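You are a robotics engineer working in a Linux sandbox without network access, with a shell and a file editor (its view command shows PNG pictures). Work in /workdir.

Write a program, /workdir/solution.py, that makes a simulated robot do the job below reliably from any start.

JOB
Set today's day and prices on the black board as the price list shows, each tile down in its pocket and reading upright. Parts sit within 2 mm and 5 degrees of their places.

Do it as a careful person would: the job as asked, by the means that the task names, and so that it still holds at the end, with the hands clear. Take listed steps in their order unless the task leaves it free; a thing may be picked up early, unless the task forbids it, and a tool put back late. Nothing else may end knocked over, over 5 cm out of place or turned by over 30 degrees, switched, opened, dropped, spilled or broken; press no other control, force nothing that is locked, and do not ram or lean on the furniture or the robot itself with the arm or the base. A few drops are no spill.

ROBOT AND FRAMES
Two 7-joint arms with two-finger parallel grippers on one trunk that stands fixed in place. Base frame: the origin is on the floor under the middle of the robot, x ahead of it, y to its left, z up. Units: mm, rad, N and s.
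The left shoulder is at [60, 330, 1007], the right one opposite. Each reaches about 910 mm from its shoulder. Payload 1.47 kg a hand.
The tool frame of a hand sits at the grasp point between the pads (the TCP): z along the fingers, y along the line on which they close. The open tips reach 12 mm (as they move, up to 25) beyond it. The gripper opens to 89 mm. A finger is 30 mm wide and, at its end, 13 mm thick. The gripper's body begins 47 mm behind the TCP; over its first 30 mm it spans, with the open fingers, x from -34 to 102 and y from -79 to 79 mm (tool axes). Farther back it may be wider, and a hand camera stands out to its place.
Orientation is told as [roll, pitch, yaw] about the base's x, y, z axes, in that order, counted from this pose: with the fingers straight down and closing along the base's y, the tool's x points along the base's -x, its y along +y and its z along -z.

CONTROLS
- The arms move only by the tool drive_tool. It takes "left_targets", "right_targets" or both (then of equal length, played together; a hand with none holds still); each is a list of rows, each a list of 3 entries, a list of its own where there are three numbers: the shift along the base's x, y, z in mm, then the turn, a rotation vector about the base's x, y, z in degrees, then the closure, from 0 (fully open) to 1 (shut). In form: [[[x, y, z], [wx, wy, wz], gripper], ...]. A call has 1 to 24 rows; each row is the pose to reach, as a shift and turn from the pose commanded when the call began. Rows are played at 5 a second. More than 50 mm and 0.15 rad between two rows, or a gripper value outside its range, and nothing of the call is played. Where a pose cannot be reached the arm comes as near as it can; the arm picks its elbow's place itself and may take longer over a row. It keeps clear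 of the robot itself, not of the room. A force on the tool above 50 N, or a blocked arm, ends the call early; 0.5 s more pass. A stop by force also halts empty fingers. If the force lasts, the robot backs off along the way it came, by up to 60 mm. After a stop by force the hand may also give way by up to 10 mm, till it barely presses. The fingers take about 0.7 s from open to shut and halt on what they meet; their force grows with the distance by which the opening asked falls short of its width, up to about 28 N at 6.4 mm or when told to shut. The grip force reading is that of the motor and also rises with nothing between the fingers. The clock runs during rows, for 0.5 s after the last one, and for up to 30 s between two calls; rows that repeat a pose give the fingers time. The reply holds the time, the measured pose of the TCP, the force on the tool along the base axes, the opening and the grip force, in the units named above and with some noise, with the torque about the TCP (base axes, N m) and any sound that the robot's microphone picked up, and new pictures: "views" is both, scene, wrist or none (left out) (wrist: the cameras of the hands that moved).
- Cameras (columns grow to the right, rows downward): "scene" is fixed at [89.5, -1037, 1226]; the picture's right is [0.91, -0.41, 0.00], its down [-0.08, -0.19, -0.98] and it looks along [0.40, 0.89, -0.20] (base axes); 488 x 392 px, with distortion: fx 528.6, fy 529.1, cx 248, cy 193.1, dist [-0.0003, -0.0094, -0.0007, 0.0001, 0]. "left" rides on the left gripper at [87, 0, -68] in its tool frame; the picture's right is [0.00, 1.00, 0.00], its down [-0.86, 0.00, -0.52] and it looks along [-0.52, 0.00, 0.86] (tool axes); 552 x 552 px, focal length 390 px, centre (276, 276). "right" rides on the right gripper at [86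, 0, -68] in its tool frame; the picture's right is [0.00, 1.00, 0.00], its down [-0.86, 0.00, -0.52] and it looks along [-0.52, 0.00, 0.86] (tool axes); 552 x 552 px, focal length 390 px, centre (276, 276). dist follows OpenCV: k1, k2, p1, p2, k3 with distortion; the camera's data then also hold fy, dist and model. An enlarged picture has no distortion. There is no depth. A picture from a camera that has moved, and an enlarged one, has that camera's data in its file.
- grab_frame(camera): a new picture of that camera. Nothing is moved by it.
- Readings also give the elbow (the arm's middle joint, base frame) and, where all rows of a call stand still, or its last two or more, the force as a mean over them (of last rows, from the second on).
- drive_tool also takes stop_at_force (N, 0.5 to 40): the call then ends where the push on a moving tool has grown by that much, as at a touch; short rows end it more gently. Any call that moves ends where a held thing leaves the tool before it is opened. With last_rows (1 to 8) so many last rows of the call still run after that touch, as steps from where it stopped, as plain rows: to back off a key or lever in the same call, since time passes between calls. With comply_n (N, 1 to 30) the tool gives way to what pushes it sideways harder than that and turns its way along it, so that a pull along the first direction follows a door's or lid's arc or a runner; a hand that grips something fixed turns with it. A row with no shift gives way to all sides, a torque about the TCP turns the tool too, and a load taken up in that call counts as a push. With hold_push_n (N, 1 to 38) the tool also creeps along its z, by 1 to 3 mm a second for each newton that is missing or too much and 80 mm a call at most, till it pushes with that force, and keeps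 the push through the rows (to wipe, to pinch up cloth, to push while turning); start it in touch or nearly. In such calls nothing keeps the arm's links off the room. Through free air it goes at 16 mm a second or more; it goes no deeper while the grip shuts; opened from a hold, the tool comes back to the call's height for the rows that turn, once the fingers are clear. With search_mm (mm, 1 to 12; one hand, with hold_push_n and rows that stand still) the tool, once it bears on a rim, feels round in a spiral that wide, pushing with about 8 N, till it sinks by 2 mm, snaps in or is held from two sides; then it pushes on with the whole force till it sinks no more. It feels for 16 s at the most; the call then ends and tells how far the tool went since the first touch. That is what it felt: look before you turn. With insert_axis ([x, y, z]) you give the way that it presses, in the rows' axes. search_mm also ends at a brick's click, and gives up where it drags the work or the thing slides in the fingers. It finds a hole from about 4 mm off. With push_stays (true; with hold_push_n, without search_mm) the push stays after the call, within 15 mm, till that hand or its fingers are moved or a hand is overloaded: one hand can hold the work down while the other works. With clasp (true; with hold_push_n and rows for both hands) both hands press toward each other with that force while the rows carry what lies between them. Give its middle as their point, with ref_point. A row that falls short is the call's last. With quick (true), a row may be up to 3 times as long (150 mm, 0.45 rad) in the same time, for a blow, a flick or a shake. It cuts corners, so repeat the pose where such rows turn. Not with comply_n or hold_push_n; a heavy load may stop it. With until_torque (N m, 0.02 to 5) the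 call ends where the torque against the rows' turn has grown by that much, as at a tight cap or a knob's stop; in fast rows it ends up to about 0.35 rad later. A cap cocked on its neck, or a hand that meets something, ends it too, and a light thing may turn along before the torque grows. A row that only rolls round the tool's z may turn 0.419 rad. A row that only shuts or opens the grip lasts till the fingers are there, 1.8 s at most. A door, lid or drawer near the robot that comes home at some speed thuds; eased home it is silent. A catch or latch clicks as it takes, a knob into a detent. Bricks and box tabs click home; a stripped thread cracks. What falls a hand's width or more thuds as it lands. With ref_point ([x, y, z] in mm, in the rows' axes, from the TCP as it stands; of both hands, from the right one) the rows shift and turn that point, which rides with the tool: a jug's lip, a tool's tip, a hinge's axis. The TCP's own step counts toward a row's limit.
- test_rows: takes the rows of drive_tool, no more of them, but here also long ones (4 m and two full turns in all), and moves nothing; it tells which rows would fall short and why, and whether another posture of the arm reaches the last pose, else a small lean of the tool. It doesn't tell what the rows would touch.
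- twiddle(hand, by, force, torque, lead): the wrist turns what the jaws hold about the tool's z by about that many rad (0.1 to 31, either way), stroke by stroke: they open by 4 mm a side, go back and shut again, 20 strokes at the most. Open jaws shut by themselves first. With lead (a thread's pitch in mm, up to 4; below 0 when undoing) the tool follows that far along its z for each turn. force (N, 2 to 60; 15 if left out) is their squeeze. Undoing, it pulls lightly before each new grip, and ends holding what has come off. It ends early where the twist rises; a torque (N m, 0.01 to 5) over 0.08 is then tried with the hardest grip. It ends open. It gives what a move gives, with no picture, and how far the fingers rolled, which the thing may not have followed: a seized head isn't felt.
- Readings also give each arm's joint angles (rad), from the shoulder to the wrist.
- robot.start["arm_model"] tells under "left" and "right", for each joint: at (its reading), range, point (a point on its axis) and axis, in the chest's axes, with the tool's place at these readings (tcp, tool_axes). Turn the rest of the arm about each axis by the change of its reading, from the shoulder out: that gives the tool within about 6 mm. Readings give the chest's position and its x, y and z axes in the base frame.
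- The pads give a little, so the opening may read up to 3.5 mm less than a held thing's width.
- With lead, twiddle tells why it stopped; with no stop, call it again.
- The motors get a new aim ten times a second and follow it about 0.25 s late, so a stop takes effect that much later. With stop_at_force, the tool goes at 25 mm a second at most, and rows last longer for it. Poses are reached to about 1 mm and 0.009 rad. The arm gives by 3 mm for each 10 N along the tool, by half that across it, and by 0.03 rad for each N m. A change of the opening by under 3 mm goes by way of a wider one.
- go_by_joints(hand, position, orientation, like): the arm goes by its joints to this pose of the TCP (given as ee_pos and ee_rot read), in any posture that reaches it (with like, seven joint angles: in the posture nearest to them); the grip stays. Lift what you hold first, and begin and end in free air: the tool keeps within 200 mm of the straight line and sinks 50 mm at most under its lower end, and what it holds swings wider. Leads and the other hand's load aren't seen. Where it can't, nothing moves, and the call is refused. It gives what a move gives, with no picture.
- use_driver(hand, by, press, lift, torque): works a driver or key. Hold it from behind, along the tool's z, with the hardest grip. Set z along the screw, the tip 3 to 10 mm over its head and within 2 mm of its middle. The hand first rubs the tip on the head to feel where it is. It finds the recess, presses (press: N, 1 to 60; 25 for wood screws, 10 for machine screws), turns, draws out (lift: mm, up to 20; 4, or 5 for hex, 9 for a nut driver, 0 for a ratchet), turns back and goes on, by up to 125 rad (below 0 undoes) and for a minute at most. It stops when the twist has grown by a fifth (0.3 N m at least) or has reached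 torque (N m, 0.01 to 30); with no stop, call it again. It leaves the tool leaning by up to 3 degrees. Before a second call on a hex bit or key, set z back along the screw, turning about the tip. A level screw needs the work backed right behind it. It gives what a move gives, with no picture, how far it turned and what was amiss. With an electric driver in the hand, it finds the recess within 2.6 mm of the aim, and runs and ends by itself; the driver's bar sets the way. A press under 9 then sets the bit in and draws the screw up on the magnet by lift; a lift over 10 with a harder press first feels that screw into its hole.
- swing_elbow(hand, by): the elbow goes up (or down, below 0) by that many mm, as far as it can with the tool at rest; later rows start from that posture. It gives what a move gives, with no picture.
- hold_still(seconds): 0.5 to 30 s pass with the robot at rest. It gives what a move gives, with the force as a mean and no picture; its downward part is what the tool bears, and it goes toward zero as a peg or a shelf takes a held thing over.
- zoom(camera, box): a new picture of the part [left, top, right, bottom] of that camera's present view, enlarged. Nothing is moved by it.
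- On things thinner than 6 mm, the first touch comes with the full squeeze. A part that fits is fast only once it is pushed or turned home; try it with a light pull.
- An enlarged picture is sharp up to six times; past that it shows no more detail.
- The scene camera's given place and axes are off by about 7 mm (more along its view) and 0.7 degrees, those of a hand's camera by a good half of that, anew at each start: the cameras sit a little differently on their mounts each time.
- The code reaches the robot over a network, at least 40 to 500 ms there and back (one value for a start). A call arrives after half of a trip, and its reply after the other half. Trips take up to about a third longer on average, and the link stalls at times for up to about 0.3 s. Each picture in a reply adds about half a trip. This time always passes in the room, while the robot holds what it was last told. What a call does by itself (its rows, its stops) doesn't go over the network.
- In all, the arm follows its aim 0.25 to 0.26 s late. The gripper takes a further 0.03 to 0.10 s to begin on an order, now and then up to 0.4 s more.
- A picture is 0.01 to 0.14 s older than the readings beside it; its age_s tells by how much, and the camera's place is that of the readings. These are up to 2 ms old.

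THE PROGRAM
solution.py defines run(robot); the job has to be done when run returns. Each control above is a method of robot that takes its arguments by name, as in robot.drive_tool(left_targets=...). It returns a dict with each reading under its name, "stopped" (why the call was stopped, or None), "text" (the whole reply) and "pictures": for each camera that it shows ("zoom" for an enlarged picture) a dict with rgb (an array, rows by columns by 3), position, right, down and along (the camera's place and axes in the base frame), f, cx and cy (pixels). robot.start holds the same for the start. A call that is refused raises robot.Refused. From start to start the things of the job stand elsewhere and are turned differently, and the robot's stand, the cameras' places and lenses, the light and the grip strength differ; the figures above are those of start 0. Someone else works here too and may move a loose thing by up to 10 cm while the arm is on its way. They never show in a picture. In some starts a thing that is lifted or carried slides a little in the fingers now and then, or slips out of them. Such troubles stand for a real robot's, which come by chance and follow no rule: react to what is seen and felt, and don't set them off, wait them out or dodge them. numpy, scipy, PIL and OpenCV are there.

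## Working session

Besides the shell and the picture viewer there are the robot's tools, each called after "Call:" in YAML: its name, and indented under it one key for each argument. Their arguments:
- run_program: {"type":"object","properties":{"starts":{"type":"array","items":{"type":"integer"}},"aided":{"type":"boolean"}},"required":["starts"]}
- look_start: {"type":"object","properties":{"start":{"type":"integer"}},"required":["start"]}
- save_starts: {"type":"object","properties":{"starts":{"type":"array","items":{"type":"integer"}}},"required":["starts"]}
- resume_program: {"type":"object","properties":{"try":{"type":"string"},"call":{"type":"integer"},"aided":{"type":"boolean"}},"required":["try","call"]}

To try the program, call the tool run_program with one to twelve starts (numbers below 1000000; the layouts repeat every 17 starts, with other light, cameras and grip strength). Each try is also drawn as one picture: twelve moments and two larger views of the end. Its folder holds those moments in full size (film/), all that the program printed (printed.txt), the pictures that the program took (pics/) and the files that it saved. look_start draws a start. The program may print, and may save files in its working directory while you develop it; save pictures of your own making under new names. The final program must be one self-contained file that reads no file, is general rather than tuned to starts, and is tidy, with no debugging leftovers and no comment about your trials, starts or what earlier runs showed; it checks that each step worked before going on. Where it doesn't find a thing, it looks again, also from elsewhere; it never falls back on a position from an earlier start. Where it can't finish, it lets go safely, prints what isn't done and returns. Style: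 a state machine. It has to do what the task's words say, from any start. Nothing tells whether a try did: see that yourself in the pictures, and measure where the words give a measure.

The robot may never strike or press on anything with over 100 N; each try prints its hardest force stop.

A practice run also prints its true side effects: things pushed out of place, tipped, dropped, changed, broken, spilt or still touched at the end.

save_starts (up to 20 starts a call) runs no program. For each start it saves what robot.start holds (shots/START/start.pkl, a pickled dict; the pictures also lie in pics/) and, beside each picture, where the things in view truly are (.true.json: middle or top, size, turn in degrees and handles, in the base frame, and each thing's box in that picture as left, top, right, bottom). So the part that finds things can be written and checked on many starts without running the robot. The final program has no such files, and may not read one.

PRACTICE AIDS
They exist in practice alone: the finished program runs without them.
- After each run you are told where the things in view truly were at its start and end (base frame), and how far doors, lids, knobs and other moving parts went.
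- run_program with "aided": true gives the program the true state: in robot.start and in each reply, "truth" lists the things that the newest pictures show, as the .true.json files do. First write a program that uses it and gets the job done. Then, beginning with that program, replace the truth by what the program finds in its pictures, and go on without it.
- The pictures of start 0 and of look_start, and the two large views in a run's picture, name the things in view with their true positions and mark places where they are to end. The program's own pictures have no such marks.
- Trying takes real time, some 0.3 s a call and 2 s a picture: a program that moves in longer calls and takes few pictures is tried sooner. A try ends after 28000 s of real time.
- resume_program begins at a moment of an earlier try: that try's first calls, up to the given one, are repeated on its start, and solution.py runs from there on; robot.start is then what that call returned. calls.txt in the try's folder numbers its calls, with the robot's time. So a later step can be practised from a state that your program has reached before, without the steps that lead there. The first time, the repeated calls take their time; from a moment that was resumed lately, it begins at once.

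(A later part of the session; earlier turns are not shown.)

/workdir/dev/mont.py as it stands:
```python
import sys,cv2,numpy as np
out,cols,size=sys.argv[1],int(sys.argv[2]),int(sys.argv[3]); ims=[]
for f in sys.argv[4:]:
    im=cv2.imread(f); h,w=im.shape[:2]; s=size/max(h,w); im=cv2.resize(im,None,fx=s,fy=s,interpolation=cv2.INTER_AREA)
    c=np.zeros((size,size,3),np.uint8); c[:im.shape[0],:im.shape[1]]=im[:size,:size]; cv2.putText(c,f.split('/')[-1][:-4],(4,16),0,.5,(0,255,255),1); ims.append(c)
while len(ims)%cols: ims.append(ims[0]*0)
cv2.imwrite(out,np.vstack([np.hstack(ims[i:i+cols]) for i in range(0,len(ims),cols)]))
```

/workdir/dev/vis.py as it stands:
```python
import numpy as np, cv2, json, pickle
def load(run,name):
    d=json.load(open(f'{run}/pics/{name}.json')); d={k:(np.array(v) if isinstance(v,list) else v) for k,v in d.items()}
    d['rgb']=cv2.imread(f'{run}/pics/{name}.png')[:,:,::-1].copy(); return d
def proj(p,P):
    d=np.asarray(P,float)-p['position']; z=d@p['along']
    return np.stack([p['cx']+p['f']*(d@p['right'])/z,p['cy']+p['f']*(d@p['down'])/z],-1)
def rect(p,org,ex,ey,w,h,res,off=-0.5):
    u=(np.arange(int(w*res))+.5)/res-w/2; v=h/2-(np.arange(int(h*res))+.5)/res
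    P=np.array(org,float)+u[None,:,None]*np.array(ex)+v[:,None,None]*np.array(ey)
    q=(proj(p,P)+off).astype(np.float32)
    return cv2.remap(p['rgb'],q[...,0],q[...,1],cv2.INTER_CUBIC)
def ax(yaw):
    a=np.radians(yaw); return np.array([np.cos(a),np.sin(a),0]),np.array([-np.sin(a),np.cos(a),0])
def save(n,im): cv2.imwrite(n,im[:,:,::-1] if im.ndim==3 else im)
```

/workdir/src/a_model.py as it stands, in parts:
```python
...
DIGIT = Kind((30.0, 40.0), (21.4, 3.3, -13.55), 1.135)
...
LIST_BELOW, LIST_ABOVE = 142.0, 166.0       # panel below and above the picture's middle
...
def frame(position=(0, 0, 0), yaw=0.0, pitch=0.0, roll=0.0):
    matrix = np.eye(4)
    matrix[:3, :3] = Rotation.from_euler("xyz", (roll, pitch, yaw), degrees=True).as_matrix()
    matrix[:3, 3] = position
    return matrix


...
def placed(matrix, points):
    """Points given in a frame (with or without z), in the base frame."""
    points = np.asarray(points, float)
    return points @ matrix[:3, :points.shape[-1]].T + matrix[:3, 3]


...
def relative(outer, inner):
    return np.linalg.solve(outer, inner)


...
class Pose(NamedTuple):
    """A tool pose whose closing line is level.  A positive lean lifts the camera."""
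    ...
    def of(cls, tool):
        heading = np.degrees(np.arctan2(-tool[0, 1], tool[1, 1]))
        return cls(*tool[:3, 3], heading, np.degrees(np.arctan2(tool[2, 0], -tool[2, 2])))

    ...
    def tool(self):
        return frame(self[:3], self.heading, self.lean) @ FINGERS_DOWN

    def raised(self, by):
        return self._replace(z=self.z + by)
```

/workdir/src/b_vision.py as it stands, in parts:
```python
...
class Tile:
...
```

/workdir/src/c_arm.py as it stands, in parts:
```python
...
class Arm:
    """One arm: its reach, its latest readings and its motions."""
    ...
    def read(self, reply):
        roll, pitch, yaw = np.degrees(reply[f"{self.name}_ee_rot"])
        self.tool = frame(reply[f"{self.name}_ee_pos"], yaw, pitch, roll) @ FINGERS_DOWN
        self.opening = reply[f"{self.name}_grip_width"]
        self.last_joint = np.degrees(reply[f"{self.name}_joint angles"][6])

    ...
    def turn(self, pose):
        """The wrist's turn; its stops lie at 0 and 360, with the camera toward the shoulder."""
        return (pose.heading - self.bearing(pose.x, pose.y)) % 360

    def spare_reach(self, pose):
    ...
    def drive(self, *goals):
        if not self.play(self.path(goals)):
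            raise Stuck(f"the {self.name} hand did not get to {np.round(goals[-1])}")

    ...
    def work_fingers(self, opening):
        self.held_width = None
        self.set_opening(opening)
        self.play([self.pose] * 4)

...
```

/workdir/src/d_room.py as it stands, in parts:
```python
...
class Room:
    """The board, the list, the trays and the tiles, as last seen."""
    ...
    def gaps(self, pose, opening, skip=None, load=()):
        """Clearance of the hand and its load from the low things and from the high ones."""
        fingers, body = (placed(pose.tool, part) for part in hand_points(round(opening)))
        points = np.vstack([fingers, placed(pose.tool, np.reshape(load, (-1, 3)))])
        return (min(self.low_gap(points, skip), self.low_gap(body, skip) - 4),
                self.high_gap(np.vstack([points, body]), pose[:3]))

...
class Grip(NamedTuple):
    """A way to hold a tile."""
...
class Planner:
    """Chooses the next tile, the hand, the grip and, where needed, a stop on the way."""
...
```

View /workdir/dev/m.png

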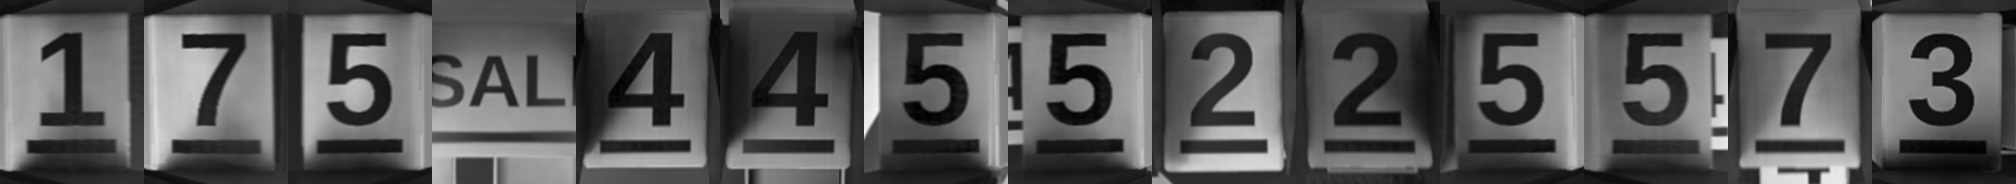

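View /workdir/dev/m2.png

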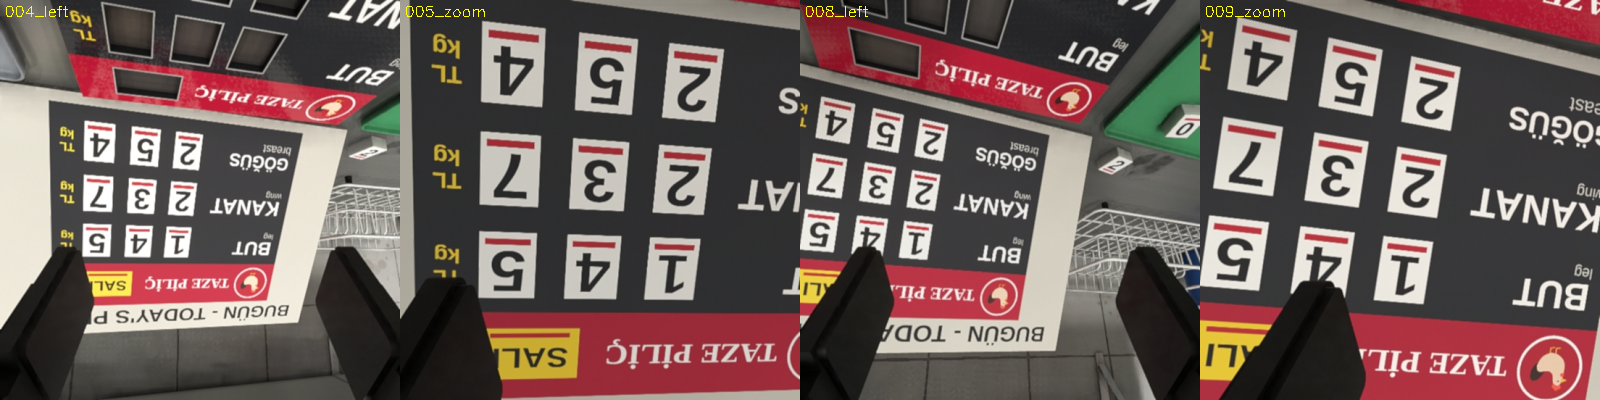

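```bash
cd /workdir; cat src/a_model.py src/b_vision.py src/c_arm.py > solution.py; cat >> solution.py <<'EOF'
def run(robot):
    np.set_printoptions(suppress=True, precision=2, linewidth=200)
    L,R=Arm(robot,'left'),Arm(robot,'right')
    def show(tag,r,h): print(tag,r['time'],r[h+'_ee_pos'],r[h+'_ee_rot'],r[h+'_joint angles'],r[h+'_elbow'],r['stopped'],[l for l in r['text'].split('\n') if not l.startswith(('left_','right_','chest','time'))])
    def now(a,tag):
        r=robot.hold_still(seconds=.5); show(tag,r,a.name); return r
    def swing(a,by=300):
        try:
            r=robot.swing_elbow(hand=a.name,by=by); show('   swing',r,a.name); a.read(r); a.aim=a.tool
        except robot.Refused as e: print('refused',e)
    p=robot.start['pictures']['scene']
    # gripper outline
    P=np.array([400,-480,1080.]); d=P-p['position']; h=np.degrees(np.arctan2(d[1],d[0]))
    def zoom():
        c=P+(0,0,70)-np.array(p['position']); u=p['cx']+p['f']*(c@p['right'])/(c@p['along']); v=p['cy']+p['f']*(c@p['down'])/(c@p['along'])
        robot.zoom(camera='scene',box=[u-110,v-110,u+110,v+110])
    R.drive(Pose(*P,h)); r=now(R,'at')
    for o in (88.7,52,42,30):
        R.work_fingers(o); print(o,R.opening,R.tool[:3,3],Pose.of(R.tool)); zoom()
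    R.drive(Pose(*P,h+90)); print(Pose.of(R.tool)); zoom()
    swing(R)
    for pose in (Pose(600,100,1000,-60),Pose(600,100,1000,20),Pose(560,330,960,-90),Pose(480,330,930,40),Pose(520,500,1050,200,30),Pose(390,500,1077,-30),Pose(530,330,940,60),Pose(600,50,930,-90)):
        L.drive(pose); now(L,str(pose)); swing(L)
    L.drive(Pose(600,50,1000,30)); r=now(L,'x')
    q=list(r['left_joint angles']); q[0]+=q[2]; q[2]=0
    r=robot.go_by_joints(hand='left',position=list(r['left_ee_pos']),orientation=list(r['left_ee_rot']),like=q); show('gbj',r,'left'); print(q)
    L.read(r); L.aim=L.tool
    L.drive(Pose(600,50,1000,40)); r=now(L,'x')
    r=robot.go_by_joints(hand='left',position=[520,450,1000],orientation=[0,0,-1.0],like=[-.25,.1,0,1.8,0,1.2,1.9]); show('gbj',r,'left')
EOF
```

```text
(no output)
```

Call:
run_program:
  starts: [0]
  aided: true

```text
start 0: the program ran to its end; ended at 125 s after 52 calls; force stops 0; side effects: none; picture: runs/008_start0/film.png
truly, at the start (base frame, mm): black price board middle [646.0, 113.0, 849.0], turned -87.0 degrees; tuesday tile middle [643.0, 470.0, 853.0], turned -84.0 degrees; number one tile middle [479.0, 324.0, 849.0], turned 164.0 degrees; number four tile middle [708.0, -162.0, 853.0], turned -160.0 degrees; number five tile middle [482.0, -203.0, 849.0], turned -100.0 degrees; number two tile middle [820.0, 363.0, 849.0], turned 80.0 degrees; number three tile middle [702.0, -292.0, 853.0], turned -82.0 degrees; number seven tile middle [547.0, 414.0, 853.0], turned -119.0 degrees; number two tile middle [880.0, -185.0, 849.0], turned -9.0 degrees; number five tile middle [652.0, 606.0, 849.0], turned 40.0 degrees; number four tile middle [630.0, -102.0, 853.0], turned -155.0 degrees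; friday tile middle [570.0, -197.0, 853.0], turned -79.0 degrees; number six tile middle [640.0, -241.0, 853.0], turned -80.0 degrees; grey parts tray middle [642.0, -195.0, 846.0], turned -90.0 degrees; number eight tile middle [565.0, 351.0, 853.0], turned -6.0 degrees
truly, at the end (base frame, mm): black price board middle [646.0, 113.0, 849.0], turned -87.0 degrees; tuesday tile middle [643.0, 470.0, 853.0], turned -84.0 degrees; number one tile middle [479.0, 324.0, 849.0], turned 164.0 degrees; number four tile middle [708.0, -162.0, 853.0], turned -160.0 degrees; number five tile middle [482.0, -203.0, 849.0], turned -100.0 degrees; number two tile middle [820.0, 363.0, 849.0], turned 80.0 degrees; number three tile middle [702.0, -292.0, 853.0], turned -82.0 degrees; number seven tile middle [547.0, 414.0, 853.0], turned -119.0 degrees; number two tile middle [880.0, -185.0, 849.0], turned -9.0 degrees; number five tile middle [652.0, 606.0, 849.0], turned 40.0 degrees; number four tile middle [630.0, -102.0, 853.0], turned -155.0 degrees; number eight tile middle [565.0, 351.0, 853.0], turned -6.0 degrees; green parts tray middle [642.0, 425.0, 846.0], turned -90.0 degrees; number zero tile middle [717.0, 383.0, 853.0], turned -75.0 degrees; friday tile middle [570.0, -197.0, 853.0], turned -79.0 degrees; number six tile middle [640.0, -241.0, 853.0], turned -80.0 degrees
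ean=0.0) 68.4 [479.7, 330.1, 930.3] [-0.003, 0.002, 0.698] [0.155, -0.124, -0.154, 2.286, -0.017, 0.977, -2.429] [76.4, 336.0, 1305.2] None []
   swing 69.3 [479.7, 330.1, 930.3] [-0.003, 0.002, 0.698] [0.155, -0.124, -0.154, 2.286, -0.017, 0.977, -2.429] [76.4, 336.0, 1305.2] None ['left hand out of reach, approached as far as the arm can: row 1']
Pose(x=520, y=500, z=1050, heading=200, lean=30) 76.8 [519.9, 499.5, 1049.9] [0.005, 0.525, -2.789] [-0.267, -0.319, -0.082, 2.332, -0.037, 0.604, 0.024] [17.8, 322.7, 1303.1] None []
   swing 77.8 [519.9, 499.5, 1049.9] [0.005, 0.525, -2.789] [-0.267, -0.319, -0.082, 2.332, -0.037, 0.604, 0.024] [17.8, 322.7, 1303.1] None ['left hand out of reach, approached as far as the arm can: row 1']
Pose(x=390, y=500, z=1077, heading=-30, lean=0.0) 83.9 [390.4, 500.7, 1076.9] [-0.004, -0.002, -0.525] [-0.658, -0.363, 0.147, 2.082, 0.056, 1.422, 2.087] [22.5, 291.4, 1302.7] None []
   swing 84.8 [390.4, 500.6, 1076.9] [-0.004, -0.002, -0.525] [-0.658, -0.363, 0.147, 2.082, 0.056, 1.422, 2.087] [22.5, 291.4, 1302.7] None ['left hand out of reach, approached as far as the arm can: row 1']
Pose(x=530, y=330, z=940, heading=60, lean=0.0) 95.6 [530.0, 330.0, 939.6] [0.0, 0.002, 1.052] [-0.028, 0.031, 0.026, 2.087, 0.002, 1.026, -2.091] [119.6, 331.0, 1296.3] None []
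   swing 96.6 [530.0, 330.0, 939.6] [0.0, 0.002, 1.052] [-0.028, 0.031, 0.026, 2.087, 0.002, 1.026, -2.091] [119.6, 331.0, 1296.3] None ['left hand out of reach, approached as far as the arm can: row 1']
Pose(x=600, y=50, z=930, heading=-90, lean=0.0) 105.5 [600.2, 50.3, 930.1] [-0.002, -0.002, -1.577] [0.515, 0.501, -0.049, 1.468, 0.028, 1.173, 2.025] [224.1, 241.0, 1239.1] None []
   swing 106.5 [600.2, 50.2, 930.2] [-0.002, -0.002, -1.577] [0.515, 0.501, -0.049, 1.468, 0.028, 1.173, 2.025] [224.1, 241.0, 1239.1] None ['left hand out of reach, approached as far as the arm can: row 1']
x 116.2 [599.6, 49.6, 999.9] [0.0, 0.0, 0.525] [0.063, 0.541, 0.597, 1.3, -0.298, 1.389, -1.969] [245.6, 287.7, 1235.3] None []
gbj 117.6 [599.8, 49.8, 999.7] [-0.002, 0.002, 0.525] [0.4, 0.48, 0.108, 1.306, -0.049, 1.36, -2.11] [225.2, 254.5, 1243.4] None []
[0.6599999999999999, 0.541, 0, 1.3, -0.298, 1.389, -1.969]
x 120.2 [600.0, 49.5, 1000.2] [0.002, -0.005, 0.696] [0.419, 0.478, 0.087, 1.306, -0.045, 1.36, -1.939] [227.6, 255.3, 1243.1] None []
gbj 125.3 [520.1, 450.1, 1000.0] [0.004, 0.0, -0.998] [-0.058, -0.003, -0.197, 1.95, -0.002, 1.19, 1.89] [107.9, 344.8, 1299.1] None []
```

```bash
cd /workdir/dev; cut -c1-260 ../runs/008_start0/printed.txt | head -18; python3 mont.py m.png 5 380 $(ls ../runs/008_start0/pics/*zoom.png); cat $(ls ../runs/008_start0/pics/*zoom.json | head -1)
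```

```text
at 11.5 [399.8, -479.9, 1079.9] [0.005, 0.0, 1.068] [-0.353, -0.36, -0.052, 2.073, -0.017, 1.431, 1.676] [6.5, -314.5, 1300.9] None []
88.7 88.7 [ 399.9 -480.  1079.8] Pose(x=np.float64(399.9), y=np.float64(-480.0), z=np.float64(1079.8), heading=np.float64(60.905413622406506), lean=np.float64(-0.11459155902616465))
52 52.1 [ 399.9 -480.  1079.8] Pose(x=np.float64(399.9), y=np.float64(-480.0), z=np.float64(1079.8), heading=np.float64(60.905413622406506), lean=np.float64(-0.11459155902616465))
42 41.9 [ 399.9 -480.  1079.8] Pose(x=np.float64(399.9), y=np.float64(-480.0), z=np.float64(1079.8), heading=np.float64(60.905413622406506), lean=np.float64(-0.11459155902616465))
30 29.8 [ 399.9 -480.  1079.8] Pose(x=np.float64(399.9), y=np.float64(-480.0), z=np.float64(1079.8), heading=np.float64(60.905413622406506), lean=np.float64(-0.11459155902616465))
Pose(x=np.float64(400.1), y=np.float64(-479.9), z=np.float64(1080.1), heading=np.float64(150.97483738534706), lean=np.float64(-0.11459247576230377))
   swing 23.4 [400.2, -479.8, 1080.1] [0.004, -0.002, 2.634] [-0.115, -0.374, -0.241, 2.075, -0.091, 1.433, 0.18] [-0.7, -339.6, 1296.3] None ['right hand out of reach, approached as far as the arm can: row 1']
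Pose(x=600, y=100, z=1000, heading=-60, lean=0.0) 35.0 [599.3, 99.4, 999.4] [-0.003, 0.0, -1.047] [0.668, 0.41, -0.342, 1.433, 0.14, 1.326, 2.412] [194.6, 243.5, 1258.3] None []
   swing 35.9 [599.3, 99.4, 999.3] [-0.003, 0.002, -1.047] [0.668, 0.41, -0.342, 1.433, 0.14, 1.326, 2.412] [194.6, 243.5, 1258.3] None ['left hand out of reach, approached as far as the arm can: row 1']
Pose(x=600, y=100, z=1000, heading=20, lean=0.0) 46.9 [600.7, 100.1, 1000.0] [-0.001, 0.0, 0.347] [0.129, 0.412, 0.351, 1.431, -0.141, 1.325, -2.306] [219.1, 291.6, 1256.4] None []
   swing 47.9 [600.7, 100.1, 1000.0] [-0.001, 0.0, 0.347] [0.129, 0.412, 0.351, 1.431, -0.141, 1.325, -2.306] [219.1, 291.6, 1256.4] None ['left hand out of reach, approached as far as the arm can: row 1']
Pose(x=560, y=330, z=960, heading=-90, lean=0.0) 58.0 [560.2, 330.1, 960.2] [0.005, -0.004, -1.574] [0.147, 0.105, -0.155, 1.937, 0.023, 1.096, 1.548] [142.4, 324.0, 1296.3] None []
   swing 59.0 [560.2, 330.0, 960.2] [0.005, -0.004, -1.574] [0.147, 0.105, -0.155, 1.937, 0.023, 1.096, 1.548] [142.4, 324.0, 1296.3] None ['left hand out of reach, approached as far as the arm can: row 1']
Pose(x=480, y=330, z=930, heading=40, lean=0.0) 68.4 [479.7, 330.1, 930.3] [-0.003, 0.002, 0.698] [0.155, -0.124, -0.154, 2.286, -0.017, 0.977, -2.429] [76.4, 336.0, 1305.2] None []
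   swing 69.3 [479.7, 330.1, 930.3] [-0.003, 0.002, 0.698] [0.155, -0.124, -0.154, 2.286, -0.017, 0.977, -2.429] [76.4, 336.0, 1305.2] None ['left hand out of reach, approached as far as the arm can: row 1']
Pose(x=520, y=500, z=1050, heading=200, lean=30) 76.8 [519.9, 499.5, 1049.9] [0.005, 0.525, -2.789] [-0.267, -0.319, -0.082, 2.332, -0.037, 0.604, 0.024] [17.8, 322.7, 1303.1] None []
   swing 77.8 [519.9, 499.5, 1049.9] [0.005, 0.525, -2.789] [-0.267, -0.319, -0.082, 2.332, -0.037, 0.604, 0.024] [17.8, 322.7, 1303.1] None ['left hand out of reach, approached as far as the arm can: row 1']
Pose(x=390, y=500, z=1077, heading=-30, lean=0.0) 83.9 [390.4, 500.7, 1076.9] [-0.004, -0.002, -0.525] [-0.658, -0.363, 0.147, 2.082, 0.056, 1.422, 2.087] [22.5, 291.4, 1302.7] None []
{"position": [89.5, -1037.0, 1226.0], "right": [0.9108, -0.4129, 0.0], "down": [-0.0843, -0.186, -0.9789], "along": [0.4042, 0.8916, -0.2042], "f": 942.1, "cx": 165.8, "cy": 277.3, "age_s": 0.097}
```

View /workdir/dev/m.png

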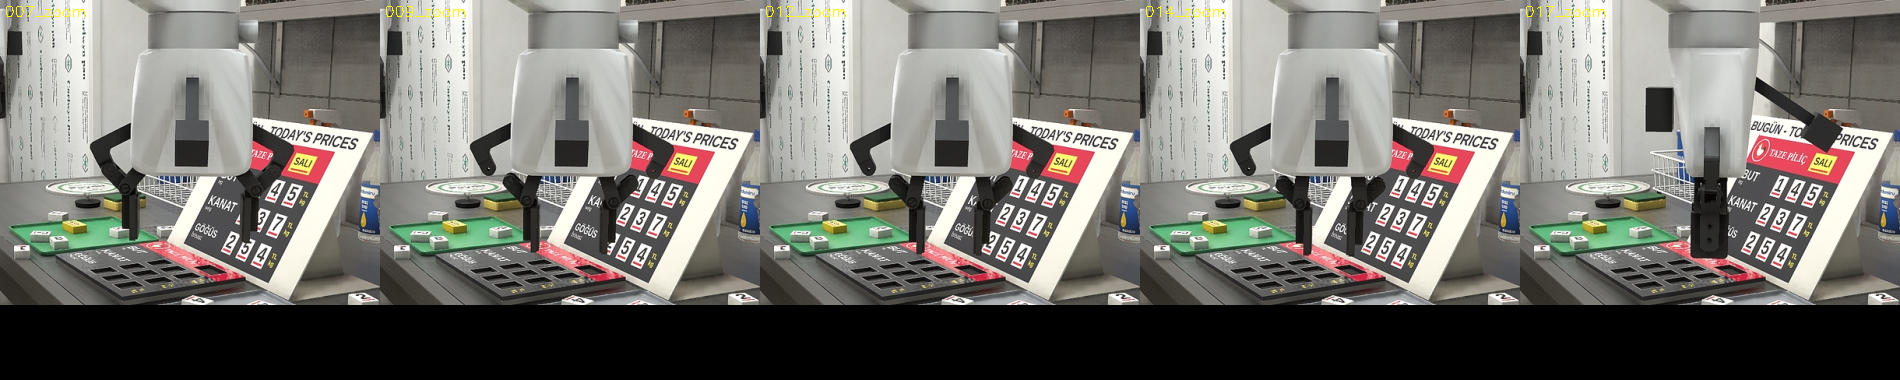

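```bash
cd /workdir/dev; cat > t8.py <<'EOF'
from lg import *
l=L('007'); room=Room(); room.board=frame((645.6,113.4,859),-87.3); room.sheet=frame((853.2,90,963.4),-90.2,roll=60)
arms=list(l.arms.values()); pl=Planner(room,arms)
t=Tile(frame((880,-185,858),-9),DIGIT); room.tiles=[t]
print(placed(room.sheet,(0,-LIST_BELOW)),placed(room.sheet,(0,LIST_ABOVE)))
for q in range(4):
  for lean in range(-60,70,10):
    g=Grip(arms[1],DIGIT,q,lean,13.0,7.0); p=g.pose(t.frame)
    if arms[1].spare_reach(p)>-20: print(q,lean,round(arms[1].spare_reach(p)),round(arms[1].spare_reach(p.raised(50))),round(arms[1].turn(p)),np.round(room.gaps(p,g.width+7,t),1))
# FK
def fk(model,q):
    T=np.eye(4)
    for p,a,q0,qq in zip(model['point'],model['axis'],model['at'],q):
        R=Rotation.from_rotvec(np.array(a)*(qq-q0)).as_matrix(); M=np.eye(4); M[:3,:3]=R; M[:3,3]=p-R@p; T=T@M
    E=np.eye(4); E[:3,:3]=np.array(model['tool_axes']).T; E[:3,3]=model['tcp']; return T@E
m=l.log[0][2]['arm_model']['left']
def near(goal,like):
    def f(q):
        d=relative(goal,fk(m,q)); return np.r_[d[:3,3],Rotation.from_matrix(d[:3,:3]).as_rotvec()*300,(q-like)*1]
    return least_squares(f,like).x
for i in (19,40,42,50,67,78,85,299,346,350):
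    q=np.array(l.log[i][2]['left_joint angles']); like=q.copy(); s=np.clip(q[2],-.8,.8); like[0]+=s; like[2]-=s
    g=fk(m,q); q2=near(g,like); dev=np.array([fk(m,q+(q2-q)*s)[:3,3]-g[:3,3] for s in np.linspace(0,1,11)])
    print(i,q,q2,np.linalg.norm(dev,axis=1).max().round(1),dev[:,2].min().round(1))
EOF
python3 t8.py
```

```text
[782.2   90.25 840.42] [ 936.2    89.71 1107.16]
0 -60 65 68 341 [-37.9 -25.7]
0 -50 52 52 341 [-15.4 -27.8]
0 -40 30 27 341 [  5.5 -27.8]
0 -30 1 -4 341 [  5.6 -27.7]
2 30 1 -4 161 [  5.6 -27.7]
2 40 30 27 161 [  5.5 -27.8]
2 50 52 52 161 [  5.5 -27.8]
2 60 65 68 161 [  5.4 -25.7]
19 [ 0.95  0.65 -0.8   1.33  0.47  1.35  2.35] [ 0.46  0.52 -0.07  1.34  0.04  1.28  2.58] 18.5 -17.4
40 [ 1.33 -0.61 -1.16  1.78 -0.55  1.62  0.56] [ 0.48 -0.18 -0.66  1.82 -0.11  1.47  0.19] 34.0 0.0
42 [ 2.12 -0.93 -1.27  1.32 -0.98  1.96 -1.93] [ 2.16 -1.02 -1.18  1.3  -1.09  2.04 -1.89] 0.5 -0.0
50 [ 1.58 -0.87 -1.33  2.26 -0.88  1.3   0.41] [ 1.54 -0.75 -1.33  2.27 -0.78  1.21  0.34] 0.5 0.0
67 [ 1.74 -0.5  -1.74  1.98 -0.56  1.13  1.29] [ 1.71 -0.67 -1.64  1.97 -0.72  1.23  1.4 ] 1.6 -1.0
78 [ 3.06 -0.88 -2.16  1.25 -0.71  1.36  2.46] [ 2.96 -1.09 -1.82  1.22 -1.03  1.53  2.58] 7.2 -4.3
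85 [ 2.12 -1.01 -2.    1.12 -0.88  1.48  0.65] [ 2.07 -1.2  -1.68  1.1  -1.19  1.65  0.73] 5.5 -2.4
299 [ 0.02  0.78  0.78  1.22 -0.52  1.35  0.8 ] [ 0.42  0.64  0.12  1.24 -0.07  1.27  0.58] 17.0 -15.5
346 [-0.79 -0.55  1.1   2.16  0.19  0.84  0.64] [-0.11 -0.25  0.56  2.15 -0.34  0.87  1.03] 21.1 0.0
350 [-1.03 -0.61  0.99  2.23  0.22  0.85  0.61] [-0.41 -0.34  0.5   2.23 -0.3   0.87  1.  ] 17.0 0.0
```

```bash
cd /workdir/dev; cat > t9.py <<'EOF'
from lg import *
l=L('007')
for i in (173,174,175,176,177):
    n,kw,r=l.log[i]; print(i,n,{k:(np.round(v[-1][0],1),len(v)) if k.endswith('targets') else v for k,v in kw.items()},r.get('left_ee_pos'),r.get('left_ft_force'),r['stopped'],[x for x in r['text'].split('\n') if not x.startswith(('left_','right_','chest','time'))])
for i in (62,94,95,134,135,152,153):
    n,kw,r=l.log[i]; h='left' if 'left_targets' in kw else 'right'; print(i,r[h+'_ee_pos'],r[h+'_ft_force'],r['stopped'],[x for x in r['text'].split('\n') if not x.startswith(('left_','right_','chest','time'))])
print(l.log[83][2]['text'], np.array([r[1] for r in l.log[83][1]['left_targets']])[:,2])
# time per kind
import collections
tt=collections.Counter(); prev=0
for n,kw,r in l.log[1:]:
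    if 'time' in r:
        rows=len(kw.get('left_targets',kw.get('right_targets',[])))
        key=n+('_guard' if 'stop_at_force' in kw else '_search' if 'search_mm' in kw else '')
        tt[key]+=r['time']-prev; tt[key+'_rows']+=rows; tt[key+'_n']+=1; prev=r['time']
print(tt)
EOF
python3 t9.py
```

```text
173 drive_tool {'left_targets': (array([ -0.3,   1.4, -13.2]), 3)} [482.1, -199.9, 910.5] [0.5, 0.5, 0.2] None ["left joints allow a turn about the tool's z of: [2.269, -4.363]"]
174 drive_tool {'left_targets': (array([  0.1,   0. , -36.2]), 14), 'stop_at_force': 4.0} [482.5, -200.0, 876.2] [0.3, 1.7, 3.5] None ["left joints allow a turn about the tool's z of: [2.443, -4.363]"]
175 drive_tool {'left_targets': (array([0., 0., 0.]), 4)} [483.6, -199.4, 877.5] [1.7, 0.4, 4.2] None ["left joints allow a turn about the tool's z of: [2.443, -4.363]"]
176 drive_tool {'left_targets': (array([-1.2, -0.5, 41.9]), 4)} [480.6, -200.7, 916.3] [0.3, -0.3, 0.1] None ["left joints allow a turn about the tool's z of: [2.269, -4.363]"]
177 drive_tool {'left_targets': (array([169.2, 417.7,   6.9]), 15)} [650.2, 218.1, 922.8] [0.1, -0.1, -0.8] None ["left joints allow a turn about the tool's z of: [2.094, -4.538]"]
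62 [674.9, 116.2, 884.5] [1.6, -1.8, 0.2] None ["left joints allow a turn about the tool's z of: [5.411, -0.873]"]
94 [565.1, 65.1, 890.1] [0.4, 0.4, 0.8] stopped in row 11 (left hand): the force on the tool changed by as much as was asked; the commanded pose now lies on the row's line, as far along as the tool got ["left joints allow a turn about the tool's z of: [2.618, -3.84]", "stopped in row 11 (left hand): the force on the tool changed by as much as was asked; the commanded pose now lies on the row's line, as far along as the tool got"]
95 [566.2, 66.7, 884.5] [-0.7, 0.1, 0.2] stopped in row 3 (left hand): it sank and bears again, or is held from two sides; the commanded pose is now the measured one ["left joints allow a turn about the tool's z of: [2.618, -3.84]", 'the left tool went since the first touch: [0.8, 1.3, 0.2]', 'stopped in row 3 (left hand): it sank and bears again, or is held from two sides; the commanded pose is now the measured one']
134 [568.0, 19.5, 893.1] [-0.1, -0.4, -0.4] stopped in row 9 (right hand): the force on the tool changed by as much as was asked; the commanded pose now lies on the row's line, as far along as the tool got ["right joints allow a turn about the tool's z of: [2.793, -3.84]", "stopped in row 9 (right hand): the force on the tool changed by as much as was asked; the commanded pose now lies on the row's line, as far along as the tool got"]
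135 [566.8, 17.4, 886.0] [-0.3, -1.6, 0.6] stopped in row 3 (right hand): it sank and bears again, or is held from two sides; the commanded pose is now the measured one ["right joints allow a turn about the tool's z of: [2.793, -3.84]", 'the right tool went since the first touch: [-1.6, -2.0, -6.9]', 'stopped in row 3 (right hand): it sank and bears again, or is held from two sides; the commanded pose is now the measured one']
152 [674.5, 69.9, 893.4] [0.2, -0.4, -1.0] stopped in row 11 (right hand): the force on the tool changed by as much as was asked; the commanded pose now lies on the row's line, as far along as the tool got ["right joints allow a turn about the tool's z of: [2.793, -3.84]", "stopped in row 11 (right hand): the force on the tool changed by as much as was asked; the commanded pose now lies on the row's line, as far along as the tool got"]
153 [674.3, 69.6, 888.0] [-0.2, -0.2, 0.9] stopped in row 3 (right hand): it sank and bears again, or is held from two sides; the commanded pose is now the measured one ["right joints allow a turn about the tool's z of: [2.793, -3.84]", 'the right tool went since the first touch: [-0.5, -0.4, -5.5]', 'stopped in row 3 (right hand): it sank and bears again, or is held from two sides; the commanded pose is now the measured one']
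left hand would fall short: row 17, 18, 19, 20, 21, 22, 23, 24 (row 17: joint 3, 7 at its end (1 is at the shoulder); short by 14.0 mm and 1.431 rad; another posture of the arm reaches the last pose) [  -2.61  -15.46  -34.26  -46.54  -64.72  -76.8   -95.07 -107.45 -120.05 -139.46 -142.09 -142.09 -142.09 -144.31 -155.58 -173.16  174.7   162.27  143.24  130.43  111.3    98.75   90.11   90.11]
Counter({'drive_tool_rows': 2263, 'drive_tool': 838.6, 'drive_tool_guard_rows': 355, 'drive_tool_n': 234, 'drive_tool_guard': 95.30000000000007, 'drive_tool_search': 34.59999999999988, 'drive_tool_guard_n': 28, 'drive_tool_search_rows': 18, 'drive_tool_search_n': 6})
```

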